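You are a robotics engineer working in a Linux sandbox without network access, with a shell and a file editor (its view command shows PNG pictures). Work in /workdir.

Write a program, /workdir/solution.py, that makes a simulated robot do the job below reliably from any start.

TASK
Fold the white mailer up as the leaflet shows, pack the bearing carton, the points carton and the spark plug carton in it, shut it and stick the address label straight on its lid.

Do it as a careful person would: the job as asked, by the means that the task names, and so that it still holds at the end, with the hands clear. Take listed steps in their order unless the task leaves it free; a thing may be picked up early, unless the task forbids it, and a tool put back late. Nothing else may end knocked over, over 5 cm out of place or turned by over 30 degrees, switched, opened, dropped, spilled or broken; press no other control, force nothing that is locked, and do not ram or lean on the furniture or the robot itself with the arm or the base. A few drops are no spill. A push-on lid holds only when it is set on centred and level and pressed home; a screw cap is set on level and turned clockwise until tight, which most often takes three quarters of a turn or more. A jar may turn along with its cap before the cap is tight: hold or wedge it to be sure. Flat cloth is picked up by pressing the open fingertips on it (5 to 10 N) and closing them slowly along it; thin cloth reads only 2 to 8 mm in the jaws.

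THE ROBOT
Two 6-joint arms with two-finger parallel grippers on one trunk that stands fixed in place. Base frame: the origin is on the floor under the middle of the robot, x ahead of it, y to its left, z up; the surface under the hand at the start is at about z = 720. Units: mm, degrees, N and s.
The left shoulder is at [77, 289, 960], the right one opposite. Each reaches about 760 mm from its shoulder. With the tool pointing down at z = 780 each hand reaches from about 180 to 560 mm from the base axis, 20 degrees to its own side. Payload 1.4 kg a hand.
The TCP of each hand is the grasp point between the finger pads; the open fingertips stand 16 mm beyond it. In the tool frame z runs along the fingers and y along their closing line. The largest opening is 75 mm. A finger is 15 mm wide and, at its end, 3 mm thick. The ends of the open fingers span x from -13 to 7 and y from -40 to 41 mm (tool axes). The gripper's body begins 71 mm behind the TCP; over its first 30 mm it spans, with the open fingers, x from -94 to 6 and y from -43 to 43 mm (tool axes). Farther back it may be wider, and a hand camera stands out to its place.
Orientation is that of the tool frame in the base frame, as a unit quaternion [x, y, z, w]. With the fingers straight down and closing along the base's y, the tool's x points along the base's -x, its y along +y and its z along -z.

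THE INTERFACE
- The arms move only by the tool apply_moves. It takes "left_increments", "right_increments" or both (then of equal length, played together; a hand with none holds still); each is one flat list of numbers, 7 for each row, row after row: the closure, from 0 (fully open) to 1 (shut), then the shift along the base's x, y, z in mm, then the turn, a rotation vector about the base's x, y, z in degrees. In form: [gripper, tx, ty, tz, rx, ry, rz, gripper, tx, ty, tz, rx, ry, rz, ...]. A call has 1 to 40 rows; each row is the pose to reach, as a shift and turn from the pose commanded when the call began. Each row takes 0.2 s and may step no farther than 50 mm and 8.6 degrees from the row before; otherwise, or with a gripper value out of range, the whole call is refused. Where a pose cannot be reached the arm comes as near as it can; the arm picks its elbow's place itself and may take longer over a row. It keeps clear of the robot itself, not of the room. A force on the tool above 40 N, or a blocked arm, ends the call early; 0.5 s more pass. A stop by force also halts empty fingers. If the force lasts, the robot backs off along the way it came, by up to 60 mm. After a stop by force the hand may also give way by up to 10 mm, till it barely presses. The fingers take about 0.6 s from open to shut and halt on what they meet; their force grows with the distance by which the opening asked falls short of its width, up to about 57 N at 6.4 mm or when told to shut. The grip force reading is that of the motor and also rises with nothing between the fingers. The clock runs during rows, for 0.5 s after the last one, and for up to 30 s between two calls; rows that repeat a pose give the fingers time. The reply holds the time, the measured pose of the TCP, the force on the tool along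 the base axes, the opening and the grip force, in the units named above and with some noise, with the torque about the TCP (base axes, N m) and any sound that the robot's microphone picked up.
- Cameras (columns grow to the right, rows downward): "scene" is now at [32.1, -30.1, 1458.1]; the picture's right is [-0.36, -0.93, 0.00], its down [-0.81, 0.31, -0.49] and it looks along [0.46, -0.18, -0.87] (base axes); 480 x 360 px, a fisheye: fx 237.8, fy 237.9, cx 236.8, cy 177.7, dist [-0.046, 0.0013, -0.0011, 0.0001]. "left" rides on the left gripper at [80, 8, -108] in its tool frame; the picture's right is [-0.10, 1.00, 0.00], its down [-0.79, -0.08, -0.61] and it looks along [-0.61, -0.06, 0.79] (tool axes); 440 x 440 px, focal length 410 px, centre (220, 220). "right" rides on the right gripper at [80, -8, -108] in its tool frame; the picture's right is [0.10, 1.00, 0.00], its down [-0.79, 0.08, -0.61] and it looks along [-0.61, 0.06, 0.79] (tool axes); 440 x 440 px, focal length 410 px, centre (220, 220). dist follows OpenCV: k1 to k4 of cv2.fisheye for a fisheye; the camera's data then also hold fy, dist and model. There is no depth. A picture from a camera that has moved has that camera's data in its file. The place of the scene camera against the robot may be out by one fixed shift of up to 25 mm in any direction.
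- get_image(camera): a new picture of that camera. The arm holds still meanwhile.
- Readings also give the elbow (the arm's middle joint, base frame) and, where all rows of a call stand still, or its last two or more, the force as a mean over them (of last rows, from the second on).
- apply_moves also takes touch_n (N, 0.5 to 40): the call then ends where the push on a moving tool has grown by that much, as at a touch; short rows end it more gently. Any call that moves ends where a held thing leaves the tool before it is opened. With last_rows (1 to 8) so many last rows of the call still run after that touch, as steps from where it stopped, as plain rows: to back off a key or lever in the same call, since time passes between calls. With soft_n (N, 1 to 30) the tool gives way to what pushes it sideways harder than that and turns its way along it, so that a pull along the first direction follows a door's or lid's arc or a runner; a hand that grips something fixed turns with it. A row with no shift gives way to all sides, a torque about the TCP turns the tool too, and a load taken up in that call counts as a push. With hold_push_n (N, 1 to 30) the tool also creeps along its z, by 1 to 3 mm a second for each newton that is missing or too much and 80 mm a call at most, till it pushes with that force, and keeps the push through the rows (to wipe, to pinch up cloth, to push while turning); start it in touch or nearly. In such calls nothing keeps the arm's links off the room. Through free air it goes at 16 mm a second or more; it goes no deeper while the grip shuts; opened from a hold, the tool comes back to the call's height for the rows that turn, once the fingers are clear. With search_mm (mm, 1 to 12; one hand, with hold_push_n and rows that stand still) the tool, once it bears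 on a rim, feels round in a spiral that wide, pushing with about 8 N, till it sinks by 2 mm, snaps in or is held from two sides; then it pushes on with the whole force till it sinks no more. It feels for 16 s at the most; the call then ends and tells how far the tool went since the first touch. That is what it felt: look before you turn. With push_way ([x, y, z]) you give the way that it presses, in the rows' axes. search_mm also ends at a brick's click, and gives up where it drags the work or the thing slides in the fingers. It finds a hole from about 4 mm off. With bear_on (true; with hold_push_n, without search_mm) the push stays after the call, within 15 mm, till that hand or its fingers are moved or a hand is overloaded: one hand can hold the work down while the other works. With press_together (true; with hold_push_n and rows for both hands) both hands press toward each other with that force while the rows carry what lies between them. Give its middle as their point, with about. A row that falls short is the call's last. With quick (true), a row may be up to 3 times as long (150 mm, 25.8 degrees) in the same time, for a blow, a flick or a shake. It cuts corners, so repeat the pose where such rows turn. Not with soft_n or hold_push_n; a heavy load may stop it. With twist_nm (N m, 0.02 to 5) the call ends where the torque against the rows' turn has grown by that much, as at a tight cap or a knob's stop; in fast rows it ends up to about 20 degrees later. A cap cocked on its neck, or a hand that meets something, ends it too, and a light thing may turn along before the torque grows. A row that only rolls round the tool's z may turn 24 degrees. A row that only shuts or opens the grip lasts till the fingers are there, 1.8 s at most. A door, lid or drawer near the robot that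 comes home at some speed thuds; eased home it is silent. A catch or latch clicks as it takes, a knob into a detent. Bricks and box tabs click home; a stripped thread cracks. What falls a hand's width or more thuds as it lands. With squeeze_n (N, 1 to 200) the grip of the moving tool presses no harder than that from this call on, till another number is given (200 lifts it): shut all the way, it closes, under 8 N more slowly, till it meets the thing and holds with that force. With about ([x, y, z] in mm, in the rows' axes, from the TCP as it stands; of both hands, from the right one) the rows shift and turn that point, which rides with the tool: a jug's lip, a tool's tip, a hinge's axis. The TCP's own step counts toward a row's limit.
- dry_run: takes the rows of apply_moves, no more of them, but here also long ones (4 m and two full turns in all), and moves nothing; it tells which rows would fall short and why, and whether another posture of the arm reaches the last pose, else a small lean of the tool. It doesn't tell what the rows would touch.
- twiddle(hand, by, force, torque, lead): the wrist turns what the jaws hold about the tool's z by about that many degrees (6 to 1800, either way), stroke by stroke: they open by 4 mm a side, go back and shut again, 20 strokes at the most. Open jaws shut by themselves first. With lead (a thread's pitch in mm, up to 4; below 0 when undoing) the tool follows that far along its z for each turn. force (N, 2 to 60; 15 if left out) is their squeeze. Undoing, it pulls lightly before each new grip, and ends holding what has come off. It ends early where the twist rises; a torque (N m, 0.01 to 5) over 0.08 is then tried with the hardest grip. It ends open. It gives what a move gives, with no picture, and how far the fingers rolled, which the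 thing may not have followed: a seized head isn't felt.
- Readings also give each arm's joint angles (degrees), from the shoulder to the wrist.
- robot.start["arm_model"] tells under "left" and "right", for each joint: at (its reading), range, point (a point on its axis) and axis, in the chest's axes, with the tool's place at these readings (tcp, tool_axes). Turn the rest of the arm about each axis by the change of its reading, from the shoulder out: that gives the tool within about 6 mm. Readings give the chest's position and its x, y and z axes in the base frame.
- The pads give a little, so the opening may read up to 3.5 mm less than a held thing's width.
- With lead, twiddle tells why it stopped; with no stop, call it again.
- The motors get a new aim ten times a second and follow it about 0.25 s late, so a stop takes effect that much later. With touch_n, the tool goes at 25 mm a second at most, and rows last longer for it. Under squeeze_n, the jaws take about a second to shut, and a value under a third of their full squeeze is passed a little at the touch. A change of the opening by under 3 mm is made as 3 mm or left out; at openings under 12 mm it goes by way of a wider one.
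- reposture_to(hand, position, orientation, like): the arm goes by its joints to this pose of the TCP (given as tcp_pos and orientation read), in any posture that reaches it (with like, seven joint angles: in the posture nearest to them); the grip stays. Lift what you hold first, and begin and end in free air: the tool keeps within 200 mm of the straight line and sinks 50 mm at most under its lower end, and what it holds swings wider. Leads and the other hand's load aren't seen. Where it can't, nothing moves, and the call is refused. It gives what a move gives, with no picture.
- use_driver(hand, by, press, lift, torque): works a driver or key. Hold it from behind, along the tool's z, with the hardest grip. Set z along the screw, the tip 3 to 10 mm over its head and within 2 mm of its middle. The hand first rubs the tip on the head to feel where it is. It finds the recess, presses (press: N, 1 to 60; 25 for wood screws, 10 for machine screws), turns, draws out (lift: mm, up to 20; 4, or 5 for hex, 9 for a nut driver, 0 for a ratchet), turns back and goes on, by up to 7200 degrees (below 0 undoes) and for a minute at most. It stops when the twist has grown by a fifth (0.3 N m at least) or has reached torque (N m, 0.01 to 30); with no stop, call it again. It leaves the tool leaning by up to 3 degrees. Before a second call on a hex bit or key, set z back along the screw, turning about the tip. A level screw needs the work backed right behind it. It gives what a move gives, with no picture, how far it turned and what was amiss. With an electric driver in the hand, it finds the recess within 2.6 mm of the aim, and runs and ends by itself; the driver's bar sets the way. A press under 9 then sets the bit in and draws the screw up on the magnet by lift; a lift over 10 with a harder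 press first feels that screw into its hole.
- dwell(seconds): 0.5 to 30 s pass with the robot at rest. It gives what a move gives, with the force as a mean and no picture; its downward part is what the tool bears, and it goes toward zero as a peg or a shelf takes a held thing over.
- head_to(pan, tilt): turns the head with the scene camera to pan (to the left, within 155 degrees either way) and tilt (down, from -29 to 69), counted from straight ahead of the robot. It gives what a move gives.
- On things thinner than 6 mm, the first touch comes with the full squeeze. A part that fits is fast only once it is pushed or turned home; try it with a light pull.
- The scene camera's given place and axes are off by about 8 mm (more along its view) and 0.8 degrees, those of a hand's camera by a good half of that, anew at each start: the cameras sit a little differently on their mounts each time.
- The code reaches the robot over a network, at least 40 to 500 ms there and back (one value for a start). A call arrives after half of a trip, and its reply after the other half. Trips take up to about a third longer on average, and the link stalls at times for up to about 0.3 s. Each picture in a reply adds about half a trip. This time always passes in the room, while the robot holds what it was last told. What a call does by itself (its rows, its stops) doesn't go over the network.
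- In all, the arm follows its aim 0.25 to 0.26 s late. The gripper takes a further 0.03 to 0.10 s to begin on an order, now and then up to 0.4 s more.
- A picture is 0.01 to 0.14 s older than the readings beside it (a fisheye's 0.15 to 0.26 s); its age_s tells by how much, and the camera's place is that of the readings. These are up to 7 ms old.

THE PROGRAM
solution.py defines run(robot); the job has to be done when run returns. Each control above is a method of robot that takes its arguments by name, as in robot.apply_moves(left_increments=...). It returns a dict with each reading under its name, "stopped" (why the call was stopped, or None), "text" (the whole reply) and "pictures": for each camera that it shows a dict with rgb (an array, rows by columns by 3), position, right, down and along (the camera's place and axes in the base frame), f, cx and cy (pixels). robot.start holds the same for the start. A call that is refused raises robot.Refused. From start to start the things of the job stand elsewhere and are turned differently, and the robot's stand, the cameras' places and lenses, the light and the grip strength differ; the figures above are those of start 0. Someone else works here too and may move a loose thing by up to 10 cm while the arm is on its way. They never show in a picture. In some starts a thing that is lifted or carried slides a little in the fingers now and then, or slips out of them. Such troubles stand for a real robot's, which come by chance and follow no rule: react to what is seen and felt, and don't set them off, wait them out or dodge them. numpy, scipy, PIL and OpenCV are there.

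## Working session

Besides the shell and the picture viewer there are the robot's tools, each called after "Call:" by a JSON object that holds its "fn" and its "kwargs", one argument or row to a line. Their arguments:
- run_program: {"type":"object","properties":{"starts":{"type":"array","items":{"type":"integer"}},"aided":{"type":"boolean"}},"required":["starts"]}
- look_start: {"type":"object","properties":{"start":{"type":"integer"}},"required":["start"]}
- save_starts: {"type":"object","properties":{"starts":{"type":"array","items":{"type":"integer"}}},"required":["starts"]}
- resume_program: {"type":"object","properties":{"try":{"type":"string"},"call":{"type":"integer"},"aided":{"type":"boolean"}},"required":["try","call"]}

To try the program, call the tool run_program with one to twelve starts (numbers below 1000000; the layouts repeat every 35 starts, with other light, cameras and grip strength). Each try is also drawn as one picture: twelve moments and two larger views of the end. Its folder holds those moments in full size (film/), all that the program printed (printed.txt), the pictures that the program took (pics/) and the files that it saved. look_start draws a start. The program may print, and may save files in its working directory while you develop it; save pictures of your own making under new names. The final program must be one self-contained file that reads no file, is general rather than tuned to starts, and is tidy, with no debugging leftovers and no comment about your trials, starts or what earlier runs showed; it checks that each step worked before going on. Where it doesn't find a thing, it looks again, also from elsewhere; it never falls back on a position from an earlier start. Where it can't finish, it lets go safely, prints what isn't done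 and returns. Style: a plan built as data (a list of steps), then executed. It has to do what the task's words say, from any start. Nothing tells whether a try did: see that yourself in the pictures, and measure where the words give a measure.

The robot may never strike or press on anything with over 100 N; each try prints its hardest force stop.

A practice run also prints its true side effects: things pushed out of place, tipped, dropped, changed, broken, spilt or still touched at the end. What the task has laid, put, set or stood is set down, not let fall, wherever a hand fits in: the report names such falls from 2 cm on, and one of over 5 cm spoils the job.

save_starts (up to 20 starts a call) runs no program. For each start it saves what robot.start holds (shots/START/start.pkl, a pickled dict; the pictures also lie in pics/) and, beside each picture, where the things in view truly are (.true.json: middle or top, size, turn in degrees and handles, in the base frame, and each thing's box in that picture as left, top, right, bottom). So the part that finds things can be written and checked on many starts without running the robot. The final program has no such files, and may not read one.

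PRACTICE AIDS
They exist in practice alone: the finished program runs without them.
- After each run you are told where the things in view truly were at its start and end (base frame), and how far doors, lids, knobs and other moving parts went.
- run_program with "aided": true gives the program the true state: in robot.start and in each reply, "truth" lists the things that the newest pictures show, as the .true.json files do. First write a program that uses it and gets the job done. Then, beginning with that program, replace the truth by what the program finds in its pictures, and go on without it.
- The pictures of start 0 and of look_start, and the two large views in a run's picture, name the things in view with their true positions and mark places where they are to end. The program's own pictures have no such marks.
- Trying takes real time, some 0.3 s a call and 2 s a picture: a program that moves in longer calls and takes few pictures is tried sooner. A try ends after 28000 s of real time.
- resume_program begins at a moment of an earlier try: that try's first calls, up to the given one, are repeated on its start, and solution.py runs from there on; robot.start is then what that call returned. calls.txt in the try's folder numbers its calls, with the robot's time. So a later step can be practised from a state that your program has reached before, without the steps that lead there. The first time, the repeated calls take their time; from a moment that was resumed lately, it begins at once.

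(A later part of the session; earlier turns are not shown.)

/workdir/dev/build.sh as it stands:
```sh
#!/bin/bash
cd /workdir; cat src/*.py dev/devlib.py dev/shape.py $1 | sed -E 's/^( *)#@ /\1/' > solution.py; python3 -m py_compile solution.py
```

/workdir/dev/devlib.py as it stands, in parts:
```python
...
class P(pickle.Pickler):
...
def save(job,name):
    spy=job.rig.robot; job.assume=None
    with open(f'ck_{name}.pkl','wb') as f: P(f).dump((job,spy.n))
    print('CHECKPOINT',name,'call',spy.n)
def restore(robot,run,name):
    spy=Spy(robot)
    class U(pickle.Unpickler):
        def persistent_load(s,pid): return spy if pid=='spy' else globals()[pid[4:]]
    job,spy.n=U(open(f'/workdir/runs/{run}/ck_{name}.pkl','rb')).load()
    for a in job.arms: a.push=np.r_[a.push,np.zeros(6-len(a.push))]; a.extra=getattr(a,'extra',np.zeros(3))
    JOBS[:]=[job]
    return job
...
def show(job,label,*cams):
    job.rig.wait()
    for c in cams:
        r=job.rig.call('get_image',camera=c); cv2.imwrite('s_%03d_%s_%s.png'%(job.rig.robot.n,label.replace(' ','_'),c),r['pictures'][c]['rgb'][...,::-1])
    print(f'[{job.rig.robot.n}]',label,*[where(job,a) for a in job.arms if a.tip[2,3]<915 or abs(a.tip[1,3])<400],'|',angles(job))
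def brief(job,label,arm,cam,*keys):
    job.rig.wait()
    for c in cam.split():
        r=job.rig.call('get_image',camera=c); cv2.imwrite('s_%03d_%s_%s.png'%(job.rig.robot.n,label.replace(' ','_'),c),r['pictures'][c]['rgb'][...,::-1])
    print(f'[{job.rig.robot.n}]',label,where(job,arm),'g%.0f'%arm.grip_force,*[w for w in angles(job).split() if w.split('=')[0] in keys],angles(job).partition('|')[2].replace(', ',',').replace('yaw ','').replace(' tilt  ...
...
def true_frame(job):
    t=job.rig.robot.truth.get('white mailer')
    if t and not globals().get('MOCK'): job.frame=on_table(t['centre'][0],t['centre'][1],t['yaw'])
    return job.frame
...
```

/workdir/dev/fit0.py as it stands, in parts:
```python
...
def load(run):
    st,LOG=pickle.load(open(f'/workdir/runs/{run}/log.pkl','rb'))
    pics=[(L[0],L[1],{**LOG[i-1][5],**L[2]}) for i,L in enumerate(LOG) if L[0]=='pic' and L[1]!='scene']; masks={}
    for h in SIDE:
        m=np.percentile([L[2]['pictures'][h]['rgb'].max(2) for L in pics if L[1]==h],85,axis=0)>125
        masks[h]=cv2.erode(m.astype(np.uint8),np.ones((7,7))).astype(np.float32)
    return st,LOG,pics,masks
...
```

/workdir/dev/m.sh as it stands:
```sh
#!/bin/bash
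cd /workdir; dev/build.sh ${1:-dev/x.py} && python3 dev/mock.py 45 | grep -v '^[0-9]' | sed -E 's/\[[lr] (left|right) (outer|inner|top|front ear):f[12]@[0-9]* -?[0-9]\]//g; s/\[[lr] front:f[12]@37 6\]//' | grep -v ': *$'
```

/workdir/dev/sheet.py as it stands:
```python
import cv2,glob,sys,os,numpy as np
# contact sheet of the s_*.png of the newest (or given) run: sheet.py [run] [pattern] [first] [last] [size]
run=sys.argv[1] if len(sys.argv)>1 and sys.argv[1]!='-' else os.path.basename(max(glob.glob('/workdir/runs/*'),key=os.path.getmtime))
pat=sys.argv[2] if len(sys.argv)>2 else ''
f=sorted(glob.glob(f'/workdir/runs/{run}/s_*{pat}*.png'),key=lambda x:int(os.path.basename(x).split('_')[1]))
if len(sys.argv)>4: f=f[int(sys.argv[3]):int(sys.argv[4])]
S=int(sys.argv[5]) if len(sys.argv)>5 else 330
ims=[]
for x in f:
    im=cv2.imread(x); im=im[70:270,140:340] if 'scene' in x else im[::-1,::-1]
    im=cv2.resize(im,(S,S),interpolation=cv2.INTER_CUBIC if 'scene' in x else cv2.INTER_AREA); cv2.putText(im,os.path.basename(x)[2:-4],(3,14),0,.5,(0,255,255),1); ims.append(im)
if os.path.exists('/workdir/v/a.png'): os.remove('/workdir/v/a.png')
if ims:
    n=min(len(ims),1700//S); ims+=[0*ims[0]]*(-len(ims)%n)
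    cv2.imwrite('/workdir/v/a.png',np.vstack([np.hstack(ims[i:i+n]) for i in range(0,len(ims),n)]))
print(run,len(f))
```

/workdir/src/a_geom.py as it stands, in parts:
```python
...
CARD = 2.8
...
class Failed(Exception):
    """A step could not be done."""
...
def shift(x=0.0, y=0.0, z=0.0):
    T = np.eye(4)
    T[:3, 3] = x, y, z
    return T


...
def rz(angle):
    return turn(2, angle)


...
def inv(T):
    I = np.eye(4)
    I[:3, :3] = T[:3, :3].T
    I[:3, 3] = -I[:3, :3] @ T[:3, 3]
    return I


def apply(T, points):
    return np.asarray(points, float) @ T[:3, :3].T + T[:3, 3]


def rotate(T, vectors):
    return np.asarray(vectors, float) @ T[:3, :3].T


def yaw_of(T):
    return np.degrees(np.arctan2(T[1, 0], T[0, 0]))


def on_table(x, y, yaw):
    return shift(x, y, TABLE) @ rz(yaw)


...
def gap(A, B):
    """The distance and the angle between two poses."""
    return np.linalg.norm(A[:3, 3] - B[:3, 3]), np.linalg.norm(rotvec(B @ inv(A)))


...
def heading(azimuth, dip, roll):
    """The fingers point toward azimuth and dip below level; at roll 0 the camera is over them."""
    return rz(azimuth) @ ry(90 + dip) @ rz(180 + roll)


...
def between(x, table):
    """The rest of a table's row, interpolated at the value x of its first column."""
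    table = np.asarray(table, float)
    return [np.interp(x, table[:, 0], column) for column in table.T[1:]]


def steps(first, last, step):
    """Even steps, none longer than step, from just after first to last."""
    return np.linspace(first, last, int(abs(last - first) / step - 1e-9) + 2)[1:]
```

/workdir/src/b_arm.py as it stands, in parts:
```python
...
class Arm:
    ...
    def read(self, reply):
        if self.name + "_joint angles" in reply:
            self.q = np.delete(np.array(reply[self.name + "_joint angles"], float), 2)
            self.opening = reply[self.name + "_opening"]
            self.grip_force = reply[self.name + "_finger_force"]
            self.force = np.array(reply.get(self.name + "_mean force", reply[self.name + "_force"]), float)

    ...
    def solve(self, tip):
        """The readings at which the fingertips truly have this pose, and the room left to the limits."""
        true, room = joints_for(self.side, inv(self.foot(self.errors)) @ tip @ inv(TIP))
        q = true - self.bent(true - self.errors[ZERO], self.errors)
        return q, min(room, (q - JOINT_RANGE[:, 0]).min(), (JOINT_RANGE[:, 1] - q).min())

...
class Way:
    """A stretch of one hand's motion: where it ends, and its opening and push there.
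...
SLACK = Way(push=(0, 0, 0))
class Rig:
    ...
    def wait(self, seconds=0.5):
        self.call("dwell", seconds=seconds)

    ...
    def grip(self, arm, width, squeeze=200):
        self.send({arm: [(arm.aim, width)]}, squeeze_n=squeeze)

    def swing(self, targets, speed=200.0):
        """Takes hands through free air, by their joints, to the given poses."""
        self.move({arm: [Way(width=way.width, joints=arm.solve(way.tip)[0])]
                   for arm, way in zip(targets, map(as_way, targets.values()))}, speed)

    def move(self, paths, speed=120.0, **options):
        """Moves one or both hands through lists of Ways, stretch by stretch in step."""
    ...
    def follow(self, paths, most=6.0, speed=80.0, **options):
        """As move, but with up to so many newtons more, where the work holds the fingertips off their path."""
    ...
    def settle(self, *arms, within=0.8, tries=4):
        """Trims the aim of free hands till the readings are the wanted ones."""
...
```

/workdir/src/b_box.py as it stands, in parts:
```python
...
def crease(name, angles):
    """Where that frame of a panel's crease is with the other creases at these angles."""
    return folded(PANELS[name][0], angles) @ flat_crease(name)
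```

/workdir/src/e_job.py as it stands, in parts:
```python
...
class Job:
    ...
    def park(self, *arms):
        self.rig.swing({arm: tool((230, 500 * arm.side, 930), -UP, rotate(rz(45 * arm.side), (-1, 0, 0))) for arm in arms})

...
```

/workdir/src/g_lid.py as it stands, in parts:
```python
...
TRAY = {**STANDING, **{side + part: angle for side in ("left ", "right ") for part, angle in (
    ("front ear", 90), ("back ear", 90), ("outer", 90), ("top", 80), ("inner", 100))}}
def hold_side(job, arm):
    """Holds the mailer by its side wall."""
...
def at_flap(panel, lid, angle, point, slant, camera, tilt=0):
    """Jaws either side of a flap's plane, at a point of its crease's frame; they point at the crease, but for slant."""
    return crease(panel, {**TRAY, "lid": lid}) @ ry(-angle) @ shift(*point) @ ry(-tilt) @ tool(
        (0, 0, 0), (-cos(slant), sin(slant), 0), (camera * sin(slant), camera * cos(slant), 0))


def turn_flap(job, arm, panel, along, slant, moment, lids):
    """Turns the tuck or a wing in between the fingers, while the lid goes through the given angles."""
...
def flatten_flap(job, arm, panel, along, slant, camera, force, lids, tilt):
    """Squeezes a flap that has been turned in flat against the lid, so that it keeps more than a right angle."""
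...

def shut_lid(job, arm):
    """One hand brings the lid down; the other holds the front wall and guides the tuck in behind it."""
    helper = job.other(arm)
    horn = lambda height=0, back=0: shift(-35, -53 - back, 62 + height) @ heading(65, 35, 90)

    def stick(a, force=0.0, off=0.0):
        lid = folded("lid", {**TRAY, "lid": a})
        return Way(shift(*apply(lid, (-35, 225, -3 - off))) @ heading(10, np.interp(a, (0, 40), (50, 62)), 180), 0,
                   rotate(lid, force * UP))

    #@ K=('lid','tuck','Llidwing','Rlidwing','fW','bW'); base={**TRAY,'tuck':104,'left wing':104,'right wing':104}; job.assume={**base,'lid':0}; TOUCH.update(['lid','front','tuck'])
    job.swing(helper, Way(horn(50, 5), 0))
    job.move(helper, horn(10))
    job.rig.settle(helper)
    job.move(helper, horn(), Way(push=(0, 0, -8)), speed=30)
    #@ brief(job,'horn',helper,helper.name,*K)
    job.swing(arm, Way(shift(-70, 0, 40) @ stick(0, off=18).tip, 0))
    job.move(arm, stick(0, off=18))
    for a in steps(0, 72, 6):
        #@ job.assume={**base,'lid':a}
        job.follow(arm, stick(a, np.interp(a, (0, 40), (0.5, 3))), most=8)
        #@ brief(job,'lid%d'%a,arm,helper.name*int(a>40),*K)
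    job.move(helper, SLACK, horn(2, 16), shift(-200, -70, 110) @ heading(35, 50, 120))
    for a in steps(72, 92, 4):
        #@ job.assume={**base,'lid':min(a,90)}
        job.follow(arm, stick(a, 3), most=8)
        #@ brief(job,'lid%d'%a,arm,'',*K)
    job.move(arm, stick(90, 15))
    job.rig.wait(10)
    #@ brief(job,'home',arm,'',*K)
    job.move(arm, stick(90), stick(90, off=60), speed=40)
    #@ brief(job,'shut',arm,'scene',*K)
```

View /workdir/v/a.png

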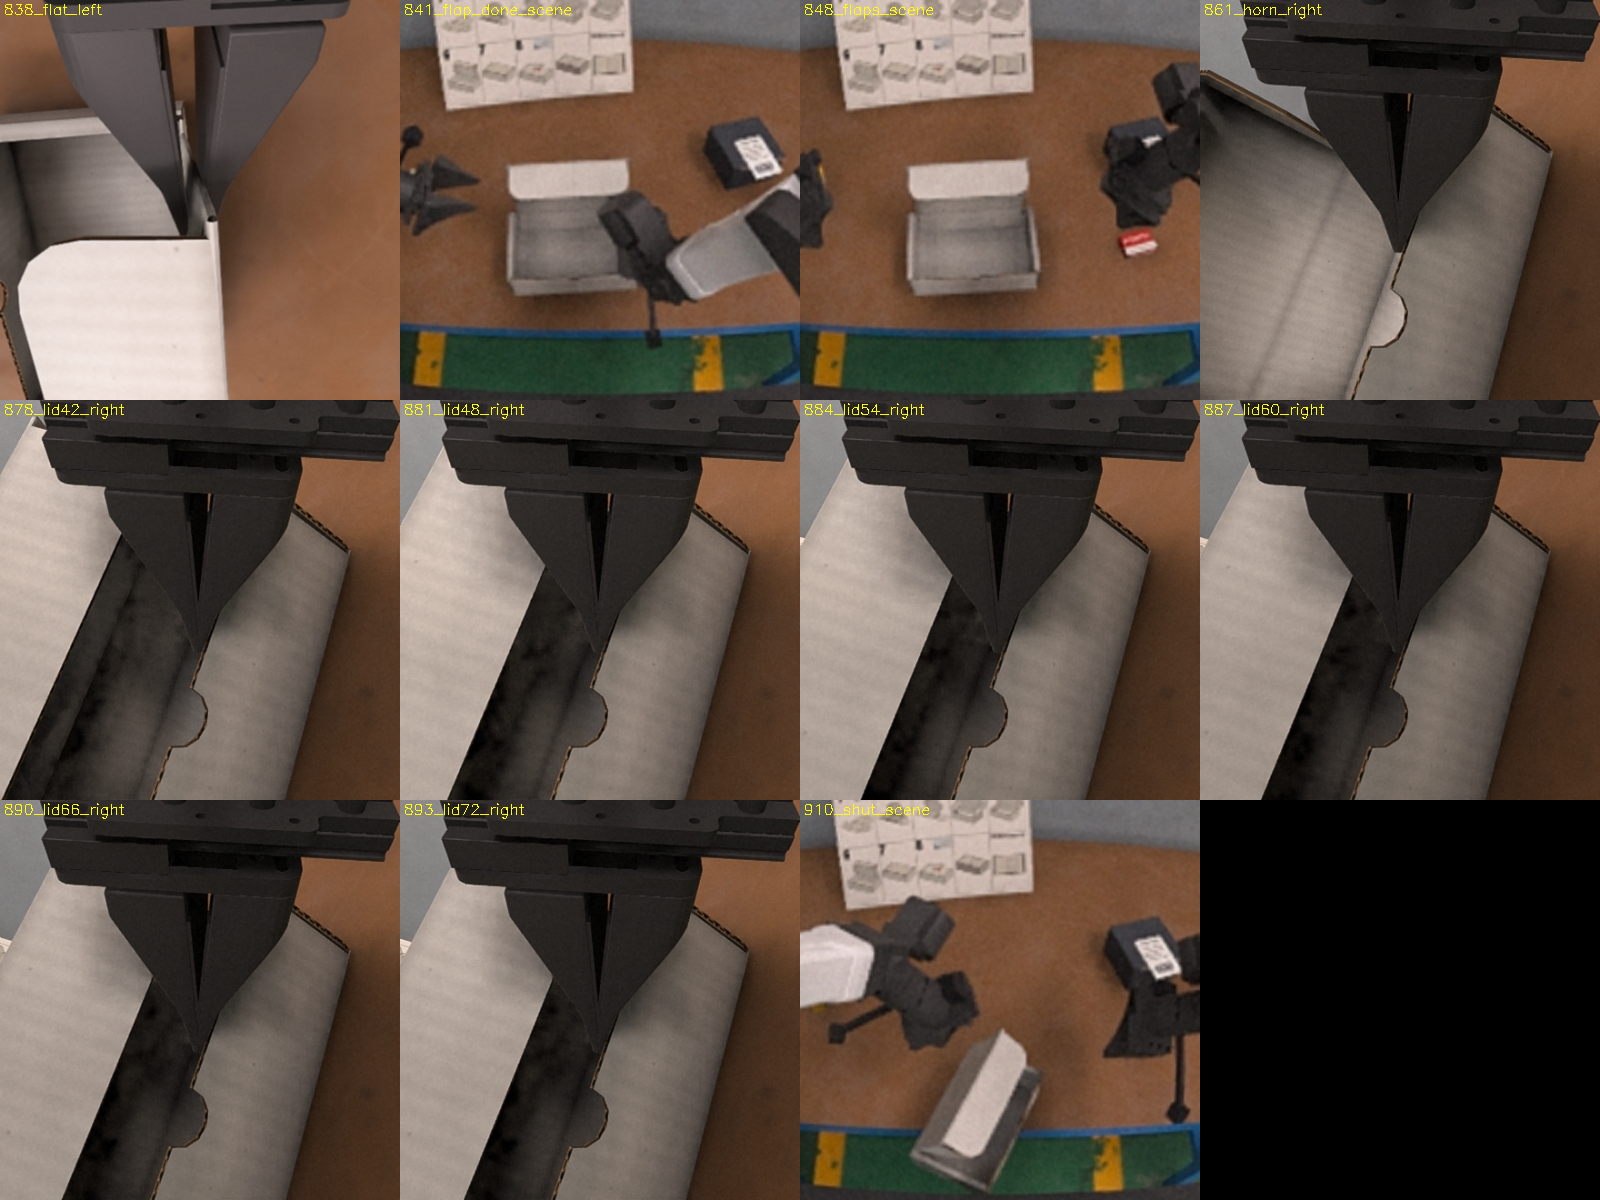

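```bash
cd /workdir; python3 - <<'E'
p='src/g_lid.py'; s=open(p).read()
a=s.index("def shut_lid")
s=s[:a]+'''def shut_lid(job, arm):
    """Brings the lid down with one finger on it, while the other keeps the tuck turned in."""
    def astride(a, off=0.0):
        depth, tilt, width, normal, radial = between(a, (
            (0, 14, 0, 28, 0.5, 4), (20, 20, -15, 28, 1.5, 4), (45, 28, -32, 29, 2.7, 2.7), (68, 28, -35, 29, 3, 1.3),
            (76, 28, -43, 56, 3, 0.7), (90, 28, -57, 56, 3, 0)))
        finger = at_flap("tuck", a, 0, (off - depth, 20, -1.4 - off / 6), -35, 1, tilt)
        hinge = crease("tuck", {**TRAY, "lid": a})
        return Way(finger @ shift(0, np.sign(finger[:3, 1] @ hinge[:3, 2]) * width / 2, 0), width,
                   rotate(hinge, (-radial, 0, normal)) * (off == 0))

    #@ K=('lid','tuck','Llidwing','Rlidwing','fW','bW'); base={**TRAY,'tuck':104,'left wing':104,'right wing':104}; job.assume={**base,'lid':0}; TOUCH.update(['lid','front','tuck'])
    job.swing(arm, Way(shift(-50, 0, 0) @ astride(0, 45).tip, 28))
    job.move(arm, astride(0, 30))
    job.rig.settle(arm)
    job.move(arm, astride(0), speed=40)
    #@ brief(job,'astride',arm,arm.name,*K)
    for a in steps(0, 90, 5):
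        #@ job.assume={**base,'lid':a,'tuck':110 if a<70 else 100}
        job.follow(arm, astride(a), most=4)
        #@ brief(job,'lid%d'%a,arm,arm.name*int(a%15==0),*K)
    for force in (7, 12, 17):
        job.move(arm, Way(push=(0, 0, -force)))
        #@ brief(job,'press',arm,'',*K)
    job.rig.wait(10)
    #@ brief(job,'home',arm,'',*K)
    job.move(arm, SLACK, shift(z=80) @ astride(90).tip, speed=40)
    #@ brief(job,'shut',arm,'scene',*K)


'''
open(p,'w').write(s)
E
cat > dev/x.py <<'E'
def keep(job,name): A=job.assume; save(job,name); job.assume=A
def run(robot):
    job=restore(robot,'060_start18','flaps')
    rig,L,R=job.rig,job.left,job.right
    shut_lid(job,L); job.park(L,R); rig.wait(20); show(job,'end','scene'); keep(job,'shut')
E
dev/m.sh | grep -v '^-- lid'
```

```text
-- astride
-- press
  m23 line 1209: [l LOAD@105mm -11]
-- press
  m24 line 1209: [l LOAD@144mm -16]
-- press
-- home
  m25 line 1213: [l LOAD@129mm -14]
-- shut
-- end
```

```bash
cd /workdir; sed -i 's/for force in (7, 12, 17):/for force in (6, 9, 12):/' src/g_lid.py; dev/build.sh dev/x.py
```

```text
(no output)
```

Call:
{"fn": "resume_program", "kwargs": {
  "try": "060_start18",
  "call": 848,
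  "aided": true
}}

```text
start 18: the program ran to its end; ended at 1636 s after 70 calls; force stops 0; side effects: none; picture: runs/061_start18/film.png
truly, at the start (base frame, mm): white mailer middle [434.0, 31.0, 721.0], turned -88.0 degrees; bearing carton middle [612.0, 225.0, 729.0], turned 66.0 degrees; white mailer inside top [438.0, 31.0, 723.0], turned -88.0 degrees; points carton middle [446.0, -271.0, 730.0], turned -70.0 degrees; spark plug carton middle [565.0, 334.0, 732.0], turned -166.0 degrees; address label middle [598.0, -321.0, 795.0], turned -72.0 degrees; white mailer right front ear middle [347.0, -100.0, 721.0], turned to -0.0 degrees (shut 90.0, open 0.0); white mailer front wall middle [342.0, 28.0, 721.0], turned to 0.0 degrees (shut 90.0, open 0.0); white mailer right outer wall middle [438.0, -103.0, 721.0], turned to 0.0 degrees (shut 90.0, open 0.0); white mailer right wall top middle [439.0, -137.0, 721.0], turned to 0.0 degrees (shut 90.0, open 0.0); white mailer right inner wall middle [440.0, -171.0, 721.0], turned to 0.0 degrees (shut 90.0, open 0.0); white mailer left front ear middle [339.0, 155.0, 721.0], turned to -0.0 degrees (shut 90.0, open 0.0); white mailer right back ear middle [529.0, -94.0, 721.0], turned to 0.0 degrees (shut 90.0, open 0.0); white mailer left inner wall middle [428.0, 232.0, 721.0], turned to 0.0 degrees (shut 90.0, open 0.0); white mailer back wall middle [526.0, 33.0, 721.0], turned to -0.0 degrees (shut 90.0, open 0.0); white mailer left outer wall middle [430.0, 164.0, 721.0], turned to 0.0 degrees (shut 90.0, open 0.0)
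truly, at the end (base frame, mm): white mailer middle [435.0, 6.0, 721.0], turned -85.0 degrees; bearing carton middle [395.0, 443.0, 729.0], turned 40.0 degrees; white mailer inside top [439.0, 6.0, 723.0], turned -85.0 degrees; points carton middle [448.0, -269.0, 730.0], turned -75.0 degrees; spark plug carton middle [565.0, 334.0, 732.0], turned -166.0 degrees; address label middle [598.0, -321.0, 795.0], turned -72.0 degrees
truly, parts that move: white mailer right front ear turns from 90 (shut) to 0 (open) degrees: -0 at the start, -0 to 89.6 on the way, 89.6 at the end; white mailer front wall turns from 90 (shut) to 0 (open) degrees: 0 at the start, 0 to 90.3 on the way, 90.1 at the end; white mailer right outer wall turns from 90 (shut) to 0 (open) degrees: 0 at the start, 0 to 90.4 on the way, 89.6 at the end; white mailer right wall top turns from 90 (shut) to 0 (open) degrees: 0 at the start, 0 to 79.7 on the way, 79.7 at the end; white mailer right inner wall turns from 90 (shut) to 0 (open) degrees: 0 at the start, 0 to 100.8 on the way, 99.5 at the end; white mailer left front ear turns from 90 (shut) to 0 (open) degrees: -0 at the start, -0 to 89.6 on the way, 89.6 at the end; white mailer right back ear turns from 90 (shut) to 0 (open) degrees: 0 at the start, 0 to 89.6 on the way, 89.6 at the end; white mailer left inner wall turns from 90 (shut) to 0 (open) degrees: 0 at the start, 0 to 101 on the way, 100.6 at the end
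 -86
[870] lid20 l [-19.1  42.2 184.5] F[-4.2  1.2 14.1] w28 g2 bW=90 fW=90 Llidwing=103 lid=0 Rlidwing=103 tuck=106  [423,23,722] -86
[872] lid25 l [-19.5  38.4 182.5] F[-4.8  1.1 14.7] w28 g2 bW=90 fW=90 Llidwing=103 lid=2 Rlidwing=103 tuck=108  [423,23,722] -86
[875] lid30 l [-19.5  37.  181.9] F[-5.5  0.6 14.9] w28 g2 bW=90 fW=90 Llidwing=103 lid=2 Rlidwing=103 tuck=110  [424,23,722] -86
[877] lid35 l [-19.8  36.2 181.5] F[-6.1  0.4 15.2] w28 g2 bW=90 fW=90 Llidwing=103 lid=3 Rlidwing=103 tuck=111  [424,23,722] -86
[879] lid40 l [-19.6  37.2 180.9] F[-6.6  0.3 15.4] w28 g3 bW=90 fW=90 Llidwing=103 lid=3 Rlidwing=103 tuck=115  [424,23,722] -86
[882] lid45 l [-17.2  34.1 178.9] F[-6.9  0.2 16.6] w28 g3 bW=90 fW=90 Llidwing=103 lid=3 Rlidwing=103 tuck=115  [424,22,722] -86
[884] lid50 l [-15.   30.  176.6] F[-7.5 -1.2 16.6] w28 g4 bW=90 fW=90 Llidwing=103 lid=5 Rlidwing=103 tuck=115  [424,22,722] -86
[886] lid55 l [-38.2 -55.4  81.6] F[-0.5  0.  -0.1] w28 g0 bW=90 fW=90 Llidwing=103 lid=7 Rlidwing=103 tuck=104  [441,3,721] -87
[889] lid60 l [-25.6 -44.6  85.2] F[ 0.5  1.2 -0. ] w28 g0 bW=90 fW=90 lid=7 Rlidwing=103 tuck=104  [441,3,721] -87
[891] lid65 l [-20.3 -37.3  86.3] F[-0.   0.6  1.1] w28 g0 bW=90 fW=90 lid=7 Rlidwing=103 tuck=104  [441,3,721] -87
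[893] lid70 l [-20.9 -41.9  80.1] F[-0.4  0.3  1.3] w36 g0 bW=90 fW=90 lid=7 Rlidwing=103 tuck=104  [441,3,721] -87
[896] lid75 l [-18.8 -49.2  70.1] F[-0.3  0.7  1. ] w53 g0 bW=90 fW=90 lid=7 Rlidwing=103 tuck=104  [441,3,721] -87
[898] lid80 l [-17.5 -50.2  64.9] F[-0.2  0.2  1.2] w56 g0 bW=90 fW=90 lid=7 Rlidwing=103 tuck=104  [441,3,721] -87
[900] lid85 l [-22.2 -54.7  52.2] F[0.1 0.5 1.1] w56 g0 bW=90 fW=90 lid=7 Rlidwing=103 tuck=104  [441,3,721] -87
[903] lid90 l [-24.2 -57.4  42.8] F[-0.4  0.5  1. ] w56 g0 bW=90 fW=90 lid=7 Rlidwing=103 tuck=104  [441,3,721] -87
[905] press l [-33.  -66.4  29.4] F[-0.2  0.6  3.1] w56 g1 bW=90 fW=90 lid=7 Rlidwing=103 tuck=104  [435,6,722] -85
[907] press l [-32.6 -65.4  30.2] F[-0.4  0.8  7. ] w56 g2 bW=90 fW=90 lid=7 Rlidwing=103 tuck=104  [435,6,722] -85
[909] press l [-32.6 -64.7  30.2] F[-0.6  0.6 10.9] w56 g3 bW=90 fW=90 lid=7 Rlidwing=103 tuck=104  [435,6,722] -85
[911] home l [-32.3 -64.4  30.1] F[-0.4  0.5 10.7] w56 g3 bW=90 fW=90 lid=7 Rlidwing=103 tuck=104  [435,6,722] -85
[914] shut l [-20.3 -54.1 127.3] F[ 0.  -0.3 -1.4] w56 g0 bW=90 fW=90 lid=7 Rlidwing=103 tuck=104  [435,6,721] -85
[918] end |  | [435, 6, 721] yaw -85 tilt 0
CHECKPOINT shut call 918
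```

```bash
cd /workdir; head -6 runs/061_start18/printed.txt; head -14 runs/061_start18/moves.txt; python3 dev/sheet.py 061_start18 '' 0 4 400
```

```text
[861] astride l [-20.2  64.  184.1] F[-1.4  2.2  7.9] w28 g0 bW=89 Llidwing=103 lid=-2 Rlidwing=103 tuck=104  [424,24,727] -86 tilt 5
[863] lid5 l [-20.2  57.1 185.5] F[-2.6  2.6 11.1] w28 g1 bW=89 Llidwing=103 lid=-2 Rlidwing=103 tuck=106  [424,24,725] -86 tilt 3
[865] lid10 l [-19.6  48.3 185.6] F[-3.3  1.7 12.8] w28 g1 bW=89 fW=90 Llidwing=103 lid=-2 Rlidwing=103 tuck=106  [423,23,722] -86
[868] lid15 l [-19.4  43.9 185.5] F[-3.6  1.3 13.6] w28 g2 bW=90 fW=90 Llidwing=103 lid=0 Rlidwing=103 tuck=106  [423,23,722] -86
[870] lid20 l [-19.1  42.2 184.5] F[-4.2  1.2 14.1] w28 g2 bW=90 fW=90 Llidwing=103 lid=0 Rlidwing=103 tuck=106  [423,23,722] -86
[872] lid25 l [-19.5  38.4 182.5] F[-4.8  1.1 14.7] w28 g2 bW=90 fW=90 Llidwing=103 lid=2 Rlidwing=103 tuck=108  [423,23,722] -86
849 l want[-70.  56. 213.] miss[-1.  0. -3.] push[0. 0. 0.] w28 g0
850 l want[-20.  54. 198.] miss[-1. -5. -3.] push[0. 0. 0.] w28 g0
859 l want[-20.  49. 168.] miss[-0. 13. 16.] push[-0.  -0.5 -4. ] w28 g0
862 l want[-20.  40. 166.] miss[-0. 17. 18.] push[ 0.7 -1.3 -6.2] w28 g0
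864 l want[-20.  31. 163.] miss[ 0. 17. 23.] push[ 1.1 -1.6 -7.7] w28 g1
866 l want[-20.  23. 160.] miss[ 0. 21. 25.] push[ 1.2 -1.3 -7.9] w28 g1
869 l want[-20.  15. 155.] miss[ 1. 27. 29.] push[ 1.2 -1.  -8. ] w28 g1
871 l want[-20.   7. 150.] miss[ 1. 32. 33.] push[ 1.2 -1.1 -7.8] w28 g1
873 l want[-20.   0. 145.] miss[ 0. 36. 37.] push[ 1.3 -1.1 -7.6] w28 g2
876 l want[-20.  -6. 139.] miss[ 1. 42. 43.] push[ 1.3 -1.  -7.5] w28 g2
878 l want[-20. -12. 132.] miss[ 0. 49. 49.] push[ 1.4 -1.  -7.5] w28 g3
880 l want[-20. -17. 125.] miss[ 2. 51. 54.] push[ 1.5 -1.  -7.4] w28 g3
883 l want[-20. -22. 118.] miss[ 5. 52. 59.] push[ 1.4 -0.8 -7.3] w29 g4
885 l want[-20. -27. 111.] miss[25. 27. 51.] push[ 1.4 -0.5 -7.2] w28 g2
061_start18 4
```

View /workdir/v/a.png

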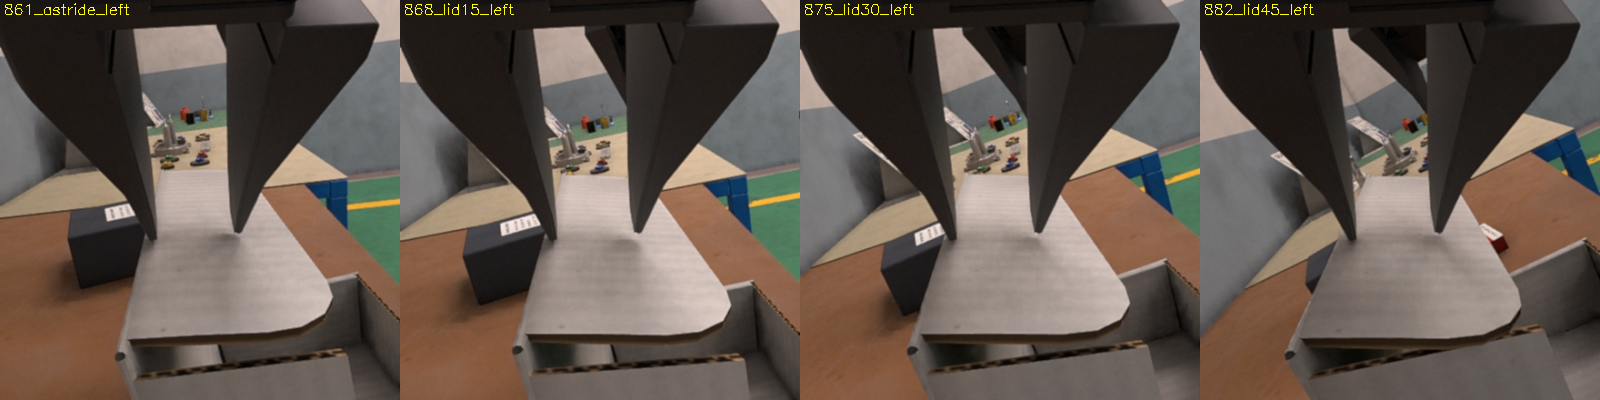

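```bash
cd /workdir; python3 - <<'E'
p='src/g_lid.py'; s=open(p).read()
s=s.replace("def astride(a, off=0.0):","def astride(a):")
s=s.replace("(off - depth, 20, -1.4 - off / 6)","(-depth, 20, -1.4)").replace(" * (off == 0))",")")
a=s.index("    job.swing(arm, Way(shift(-50, 0, 0) @ astride(0, 45)"); b=s.index("    #@ brief(job,'astride',arm,arm.name,*K)\n    for a in steps(0, 90")
s=s[:a]+'''    wide = lambda x: Way(at_flap("tuck", 0, 0, (x, 20, 8), -35, 1), 52)
    job.swing(arm, Way(shift(x=-50) @ wide(30).tip, 52))
    job.move(arm, wide(15))
    job.rig.settle(arm)
    job.move(arm, wide(-12), astride(0), speed=40)
'''+s[b:]
s=s.replace("        job.follow(arm, astride(a), most=4)\n","        job.follow(arm, astride(a), most=4)\n        if gap(arm.tip, arm.wanted)[0] > 25:\n            raise Failed('the lid jams')\n")
open(p,'w').write(s)
E
dev/m.sh | grep -v '^-- lid'
```

```text
-- astride
-- press
-- press
  m24 line 1212: [l LOAD@105mm -11]
-- press
-- home
-- shut
-- end
```

Call:
{"fn": "resume_program", "kwargs": {
  "try": "060_start18",
  "call": 848,
  "aided": true
}}

```text
start 18: the program ran to its end; ended at 1636 s after 70 calls; force stops 0; side effects: none; picture: runs/062_start18/film.png
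truly, at the start (base frame, mm): white mailer middle [434.0, 31.0, 721.0], turned -88.0 degrees; bearing carton middle [612.0, 225.0, 729.0], turned 66.0 degrees; white mailer inside top [438.0, 31.0, 723.0], turned -88.0 degrees; points carton middle [446.0, -271.0, 730.0], turned -70.0 degrees; spark plug carton middle [565.0, 334.0, 732.0], turned -166.0 degrees; address label middle [598.0, -321.0, 795.0], turned -72.0 degrees; white mailer right front ear middle [347.0, -100.0, 721.0], turned to -0.0 degrees (shut 90.0, open 0.0); white mailer front wall middle [342.0, 28.0, 721.0], turned to 0.0 degrees (shut 90.0, open 0.0); white mailer right outer wall middle [438.0, -103.0, 721.0], turned to 0.0 degrees (shut 90.0, open 0.0); white mailer right wall top middle [439.0, -137.0, 721.0], turned to 0.0 degrees (shut 90.0, open 0.0); white mailer right inner wall middle [440.0, -171.0, 721.0], turned to 0.0 degrees (shut 90.0, open 0.0); white mailer left front ear middle [339.0, 155.0, 721.0], turned to -0.0 degrees (shut 90.0, open 0.0); white mailer right back ear middle [529.0, -94.0, 721.0], turned to 0.0 degrees (shut 90.0, open 0.0); white mailer left inner wall middle [428.0, 232.0, 721.0], turned to 0.0 degrees (shut 90.0, open 0.0); white mailer back wall middle [526.0, 33.0, 721.0], turned to -0.0 degrees (shut 90.0, open 0.0); white mailer left outer wall middle [430.0, 164.0, 721.0], turned to 0.0 degrees (shut 90.0, open 0.0)
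truly, at the end (base frame, mm): white mailer middle [432.0, 33.0, 721.0], turned -94.0 degrees; bearing carton middle [395.0, 443.0, 729.0], turned 40.0 degrees; points carton middle [448.0, -269.0, 730.0], turned -75.0 degrees; spark plug carton middle [565.0, 334.0, 732.0], turned -166.0 degrees; address label middle [598.0, -321.0, 795.0], turned -72.0 degrees
truly, parts that move: white mailer right front ear turns from 90 (shut) to 0 (open) degrees: -0 at the start, -0 to 89.6 on the way, 89.6 at the end; white mailer front wall turns from 90 (shut) to 0 (open) degrees: 0 at the start, 0 to 90.2 on the way, 89.5 at the end; white mailer right outer wall turns from 90 (shut) to 0 (open) degrees: 0 at the start, 0 to 89.6 on the way, 89.6 at the end; white mailer right wall top turns from 90 (shut) to 0 (open) degrees: 0 at the start, 0 to 79.7 on the way, 79.7 at the end; white mailer right inner wall turns from 90 (shut) to 0 (open) degrees: 0 at the start, 0 to 99.6 on the way, 99.5 at the end; white mailer left front ear turns from 90 (shut) to 0 (open) degrees: -0 at the start, -0 to 89.6 on the way, 89.6 at the end; white mailer right back ear turns from 90 (shut) to 0 (open) degrees: 0 at the start, 0 to 89.6 on the way, 89.6 at the end; white mailer left inner wall turns from 90 (shut) to 0 (open) degrees: 0 at the start, 0 to 100.6 on the way, 100.6 at the end
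0.4  7.2] w28 g4 bW=91 fW=90 Llidwing=103 lid=27 Rlidwing=103 tuck=115  [434,25,721] -86
[875] lid30 l [-21.2  -4.3 139.3] F[-0.2  0.1  5.6] w28 g3 bW=91 fW=90 Llidwing=103 lid=37 Rlidwing=103 tuck=115  [434,25,721] -86
[877] lid35 l [-22.1 -11.1 131.5] F[-0.1  0.3  3.7] w28 g2 bW=91 fW=90 Llidwing=103 lid=42 Rlidwing=103 tuck=115  [434,25,721] -86
[879] lid40 l [-22.1 -14.3 127.8] F[-0.2  0.   4. ] w28 g2 bW=91 fW=90 Llidwing=103 lid=45 Rlidwing=103 tuck=115  [434,25,721] -86
[882] lid45 l [-22.1 -18.2 122.2] F[0.  0.4 3.9] w28 g1 bW=91 fW=90 Llidwing=103 lid=49 Rlidwing=103 tuck=115  [434,25,721] -86
[884] lid50 l [-21.7 -21.1 115.3] F[0.7 1.2 1.5] w28 g1 bW=91 fW=90 Llidwing=103 lid=54 Rlidwing=103 tuck=115  [436,24,721] -86
[886] lid55 l [-21.5 -24.4 108.7] F[0.5 1.3 1.3] w28 g2 bW=91 fW=90 Llidwing=103 lid=58 Rlidwing=103 tuck=115  [436,24,721] -86
[889] lid60 l [-21.6 -27.4 102.3] F[0.5 1.4 1.2] w28 g1 bW=91 fW=90 Llidwing=103 lid=62 Rlidwing=103 tuck=115  [436,24,721] -86
[891] lid65 l [-20.7 -31.7  93.6] F[-0.7  0.4  2.7] w28 g1 bW=91 fW=90 Llidwing=103 lid=67 Rlidwing=103 tuck=114  [435,23,721] -86
[893] lid70 l [-19.  -39.8  84.4] F[-0.8  0.1  2.6] w36 g0 bW=91 fW=90 Llidwing=103 lid=71 Rlidwing=103 tuck=104  [430,20,721] -88
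[896] lid75 l [-18.1 -48.8  72.6] F[-0.7  0.2  2.5] w53 g1 bW=91 fW=90 Llidwing=103 lid=75 Rlidwing=103 tuck=104  [427,20,721] -87
[898] lid80 l [-17.9 -49.7  66.1] F[-0.3  0.5  3. ] w56 g0 bW=91 fW=90 Llidwing=103 lid=79 Rlidwing=103 tuck=103  [427,20,721] -87
[900] lid85 l [-19.2 -52.9  55.9] F[0.1 1.1 2.5] w56 g1 bW=91 fW=90 Llidwing=103 lid=86 Rlidwing=103 tuck=103  [427,20,721] -87
[903] lid90 l [-19.9 -53.5  48. ] F[-0.2  0.8  2.5] w56 g1 bW=91 fW=90 Llidwing=103 lid=92 Rlidwing=103 tuck=103  [427,20,721] -87
[905] press l [-19.1 -52.3  49.1] F[-0.  -0.   7.4] w57 g1 bW=91 fW=90 Llidwing=103 lid=92 Rlidwing=103 tuck=103  [427,20,721] -87
[907] press l [-19.4 -51.8  48.9] F[-0.9 -1.3 11.2] w57 g2 bW=91 fW=90 Llidwing=103 lid=92 Rlidwing=103 tuck=103  [427,20,721] -87
[909] press l [-19.3 -51.1  49.5] F[-0.5 -0.6 12.9] w57 g3 bW=91 fW=90 Llidwing=103 lid=92 Rlidwing=103 tuck=103  [427,20,721] -87
[911] home l [-19.7 -51.3  48.9] F[-0.5 -0.4 13.4] w57 g3 bW=91 fW=90 Llidwing=103 lid=92 Rlidwing=103 tuck=103  [427,20,721] -87
[914] shut l [-19.4 -53.8 126.6] F[-0.1 -0.5 -1. ] w56 g0 bW=91 fW=90 Llidwing=103 lid=58 Rlidwing=103 tuck=104  [423,21,721] -86
[918] end |  | [432, 33, 721] yaw -94 tilt 0
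CHECKPOINT shut call 918
```

```bash
cd /workdir; python3 - <<'E'
import json
import numpy as np
for n in range(35):
    T={}
    for c in ('scene','left','right'):
        for t in json.load(open(f'shots/{n}/pics/000_{c}.true.json'))['things']: T[t['name']]=t
    print('%2d'%n,*['%s(%4d,%4d,%4d)'%(k[:1] if k!='white mailer' else 'M',*T[k]['centre'][:2],T[k]['yaw']) if k in T else k[:1]+'(     ----     )' for k in ('white mailer','bearing carton','spark plug carton','points carton','address label')], set(T[k]['size'].__repr__() for k in T if 'carton' in k)-{'[52.0, 52.0, 18.0]','[60.0, 40.0, 20.0]','[88.0, 24.0, 24.0]'} or '')
E
```

```text
 0 M( 450, -81,  85) b( 496, 320, 100) s( 368, 302,-171) p( 330,-422,  -4) a( 611,-418, -78) 
 1 M( 404,  12, 142) b( 477, 356, 154) s( 336, 278, -42) p( 429,-454,-176) a( 526,-297, -55) 
 2 M( 520,  16,-158) b( 528, 416, 172) s( 374, 336, 151) p( 355,-384,  43) a( 490,-400, -59) 
 3 M( 476, -25,  -7) b( 473, 319,  12) s( 315, 345,-152) p( 383,-293,  10) a( 550,-410, -61) 
 4 M( 485, -33,  22) b( 327, 421,  79) s( 467, 396, 123) p( 580,-206, -93) a( 461,-349, -94) 
 5 M( 423, -44,-143) b( 378, 324,  14) s( 312, 194, 108) p( 421,-365, 152) a( 550,-438, -87) 
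 6 M( 374,   7, -97) b( 482, 288, 159) s( 390, 443, -62) p( 425,-264, 171) a( 566,-240,-102) 
 7 M( 351, -28, -76) b( 418, 266, -37) s( 502, 387,  68) p( 332,-454, 140) a( 515,-323,-105) 
 8 M( 432, -30,-124) b( 396, 324, -97) s( 384, 237,-154) p( 379,-433, -64) a( 504,-406, -52) 
 9 M( 410,  53,-112) b( 385, 300,-161) s( 511, 471,  60) p( 421,-348, -92) a( 539,-308, -96) 
10 M( 393,  84, -98) b( 230, 126,  79) s( 269, 331, -75) p( 468,-229, 122) a( 367,-410,-101) 
11 M( 366,  42, -64) b( 428, 300,  72) s( 335, 475,-131) p( 315,-310,   5) a( 400,-284, -87) 
12 M( 473, -91,   2) b( 568, 318, -37) s( 324, 230,  87) p( 318,-317,-130) a( 517,-296, -76) 
13 M( 366,  39, -25) b( 466, 377, -12) s( 283, 360,  71) p( 291,-287,  92) a( 421,-384,-119) 
14 M( 314, -17, -68) b( 411, 326,  74) s( 253, 385, 135) p( 263,-471,-175) a( 447,-369,-124) 
15 M( 412,  12, -93) b( 687, 134,   5) s( 585, 192, 161) p( 349,-274, 176) a( 531,-385,-126) 
16 M( 413, 143, 155) b( 421, 309, 161) s( 661, 353, -44) p( 481,-197, 162) a( 607,-332,-119) 
17 M( 461, 112,-112) b( 676, 241, 115) s( 626, 393,  44) p( 573,-191, 141) a( 649,-233, -92) 
18 M( 434,  31, -88) b( 612, 225,  66) s( 565, 334,-166) p( 446,-271, -70) a( 598,-321, -72) 
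19 M( 478,  53, -26) b( 397, 309,-157) s( 372, 438,-102) p( 476,-175,-136) a( 437,-361, -78) 
20 M( 466,  18,  -2) b(     ----     ) s( 343, 408,-162) p( 258,-214, -15) a( 476,-234, -72) 
21 M( 426,  30, -81) b( 583, 246, -21) s( 401, 323, 136) p( 482,-301, -98) a( 558,-283, -92) 
22 M( 511, 171,-155) b( 509, 510,-103) s( 412, 362,-145) p( 377, -37,  72) a( 526,-206, -95) 
23 M( 394,  14, -75) b( 459, 245, 159) s( 448, 362, -12) p( 249,-391, 151) a( 352,-346, -59) 
24 M( 489, 101, 168) b( 308, 253, -18) s( 305, 411, -93) p( 296,-258,-133) a( 490,-304, -72) 
25 M( 359,  28, -77) b( 538, 247,  11) s( 505, 343, -59) p( 383,-304, -19) a( 566,-291, -93) 
26 M( 377, -30, -96) b( 580, 225,   2) s( 397, 281, -27) p( 427,-455, -11) a( 411,-348, -74) 
27 M( 459, 107,-164) b( 529, 338, -27) s( 720, 284,  49) p( 340,-329, -49) a( 447,-333,-115) 
28 M( 513,  39, 153) b( 593, 340,  23) s( 502, 377, 145) p( 327,-318,  18) a( 508,-360, -90) 
29 M( 427,  -9,-148) b( 474, 259,  61) s( 472, 389,-166) p( 348,-418,  -6) a( 462,-402, -63) 
30 M( 392, -21,-117) b( 399, 387, 108) s( 271, 161,-115) p( 357,-433,-108) a( 513,-354,-115) 
31 M( 380, -12, -66) b( 583, 279,  85) s( 424, 270, -91) p(     ----     ) a( 446,-386,-100) 
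32 M( 398,  80, -81) b( 468, 318,  62) s( 566, 379,-151) p( 440,-279, -17) a( 620,-198, -95) 
33 M( 416,  17,  -1) b( 358, 518, 149) s( 433, 393, -76) p( 255,-196,-106) a( 568,-190, -60) 
34 M( 459, -95,  -2) b( 451, 394,-117) s( 280, 291, -53) p( 275,-342,  -4) a(     ----     ) 
```

```bash
cd /workdir; cat > dev/x.py <<'E'
def keep(job,name): A=job.assume; save(job,name); job.assume=A
def pack1(job,arm,name,size,across,slot,G,slide):
    rig=job.rig; t=rig.robot.truth.get(name) if not globals().get('MOCK') else {'centre':SRC[name][:2],'yaw':SRC[name][2]}
    src=on_table(*t['centre'][:2],t['yaw'])
    dst=job.frame@slot
    turns=(0,90,180,270) if size[0]==size[1] else (0,180)
    src=max((src@rz(k) for k in turns),key=lambda P:min(arm.solve(P@shift(z=h)@G)[1] for h in (0,80)))
    rig.swing({arm:Way(src@shift(z=90)@G,min(75,across+30))}); rig.move({arm:[src@shift(z=30)@G]}); rig.settle(arm); rig.move({arm:[src@G]},60)
    rig.grip(arm,0,8); rig.wait(2); f0=arm.force.copy()
    rig.move({arm:[src@shift(z=85)@G]}); brief(job,'lifted',arm,'')
    rig.swing({arm:dst@shift(z=85)@G}); rig.settle(arm)
    rig.move({arm:[dst@shift(z=6)@G]},60); rig.settle(arm); rig.move({arm:[shift(*rotate(job.frame,(slide,0,0)))@dst@shift(z=1)@G]},30); dst=shift(*rotate(job.frame,(slide,0,0)))@dst
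    rig.move({arm:[dst@shift(z=-2)@G]},30); brief(job,'down',arm,arm.name)
    rig.grip(arm,across+7); rig.move({arm:[dst@shift(z=85)@G]},60); rig.swing({arm:job.frame@shift(-220*arm.side,-40,170)@heading(90-70*arm.side,60,180)})
    show(job,'packed','scene'); t=rig.robot.truth.get(name)
    if t and not globals().get('MOCK'): true_frame(job); print(name,apply(inv(job.frame),t['centre']),t['yaw']-yaw_of(job.frame))
SRC={'bearing carton':(395,443,40),'spark plug carton':(565,334,-166),'points carton':(448,-269,-75)}
def run(robot):
    job=restore(robot,'058_start18','sides')
    rig,L,R=job.rig,job.left,job.right; show(job,'start','scene'); true_frame(job)
    job.assume=dict(TRAY)
    pack1(job,L,'spark plug carton',(88,24,24),24,shift(-3,-2,CARD)@rz(90),shift(0,0,10)@heading(0,63,180),0)
    pack1(job,L,'bearing carton',(52,52,18),52,shift(-51,0,CARD),shift(0,0,7)@heading(0,88,180),8)
    pack1(job,R,'points carton',(60,40,20),40,shift(49,0,CARD)@rz(180),shift(0,0,8)@heading(0,88,180),-8)
    keep(job,'packed')
    TOUCH.update([a+b for a in ('left ','right ') for b in ('outer','inner','top','front ear')])
    away=shift(-220,-40,170)@heading(20,60,180)
    release=hold_side(job,R)
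    turn_flap(job,L,'left wing',-205,33,160,(0,0)); flatten_flap(job,L,'left wing',-190,35,-1,4.5,(0,0),0); job.swing(L,away); release(); job.swing(R,away); show(job,'wing','scene'); true_frame(job)
    release=hold_side(job,L)
    turn_flap(job,R,'left wing',-205,33,160,(0,0)); flatten_flap(job,R,'left wing',-190,35,-1,4.5,(0,0),0); keep(job,'wings')
    turn_flap(job,R,'tuck',65,-14,280,(15,-28)); job.swing(R,away); release(); job.swing(L,away); show(job,'flaps','scene'); true_frame(job); keep(job,'flaps')
E
dev/m.sh | grep -v '^-- lid'
```

```text
-- start
-- lifted
  m5 line 1378: [l lid:plate@84 -0] [l tuck:plate@101 -1] [l left wing:f2@69 -1] [l lid:f2@34 -1] [l left wing:f1@16 -1] [l tuck:motor@108 -1] [l tuck:f2@73 -1]
-- down
  m10 line 1381: [l tuck:plate@73 -1] [l tuck:f1@71 -1]
-- packed
-- lifted
  m15 line 1378: [l left wing:f1@55 -1] [l lid:plate@73 -1] [l tuck:plate@101 -1] [l left wing:plate@73 -0]
  m16 line 1379: [l tuck:wrist@151 -1] [l lid:wrist@162 -1]
  m17 line 1379: [l lid:wrist@150 -1] [l tuck:wrist@214 -1]
  m18 line 1380: [l lid:wrist@150 -1] [l tuck:wrist@215 -0]
-- down
  m19 line 1381: [l lid:wrist@151 -1] [l tuck:wrist@150 -1] [l lid:f1@61 1]
  m20 line 1381: [l lid:f1@51 -1] [l tuck:f1@55 -1] [l tuck:plate@73 -1] [l left wing:f1@55 -1]
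-- packed
-- lifted
  m25 line 1378: [r right wing:f1@47 -0] [r lid:plate@73 0] [r tuck:plate@101 -1] [r lid:f1@61 -1] [r right wing:f2@59 -1] [r lid:f2@60 -1] [r right wing:plate@73 -1]
  m26 line 1379: [r tuck:wrist@150 -1] [r lid:wrist@150 -1]
  m27 line 1379: [r lid:wrist@151 -1] [r tuck:wrist@188 -0]
  m28 line 1380: [r lid:wrist@151 -1] [r tuck:wrist@169 -0]
-- down
  m29 line 1381: [r lid:wrist@151 -1] [r tuck:wrist@150 -1]
  m30 line 1381: [r lid:f2@62 -1] [r tuck:f2@56 -1] [r right wing:f2@61 1]
-- packed
-- pinched
  m37 line 1153:  [l left wing:f1@23 -1]
-- turned
  m38 line 1156:  [l left wing:f2@23 -1] [l left wing:f1@23 -1]
-- let go
-- before
  m42 line 1176:  [l lid:f2@-0 4]
-- astride
-- flat
-- flap done
-- wing
-- pinched
-- turned
-- let go
-- before
  m61 line 1176:  [r lid:f1@-0 4] [r AIMROOM@[ 13.  43.  99.  20.  37. 112.] 6]
-- astride
-- flat
-- flap done
  m65 line 1147:  [r tuck:f1@42 2]
  m67 line 1150:  [r tuck:f2@23 -1]
-- pinched
  m68 line 1153:  [l left wing:f2@62 4] [r tuck:f2@25 -1] [r right wing:f1@32 1]
-- turned
  m69 line 1156:  [r tuck:f1@25 -1] [r right wing:f1@32 1] [r tuck:f2@25 -1]
-- let go
-- flaps
```

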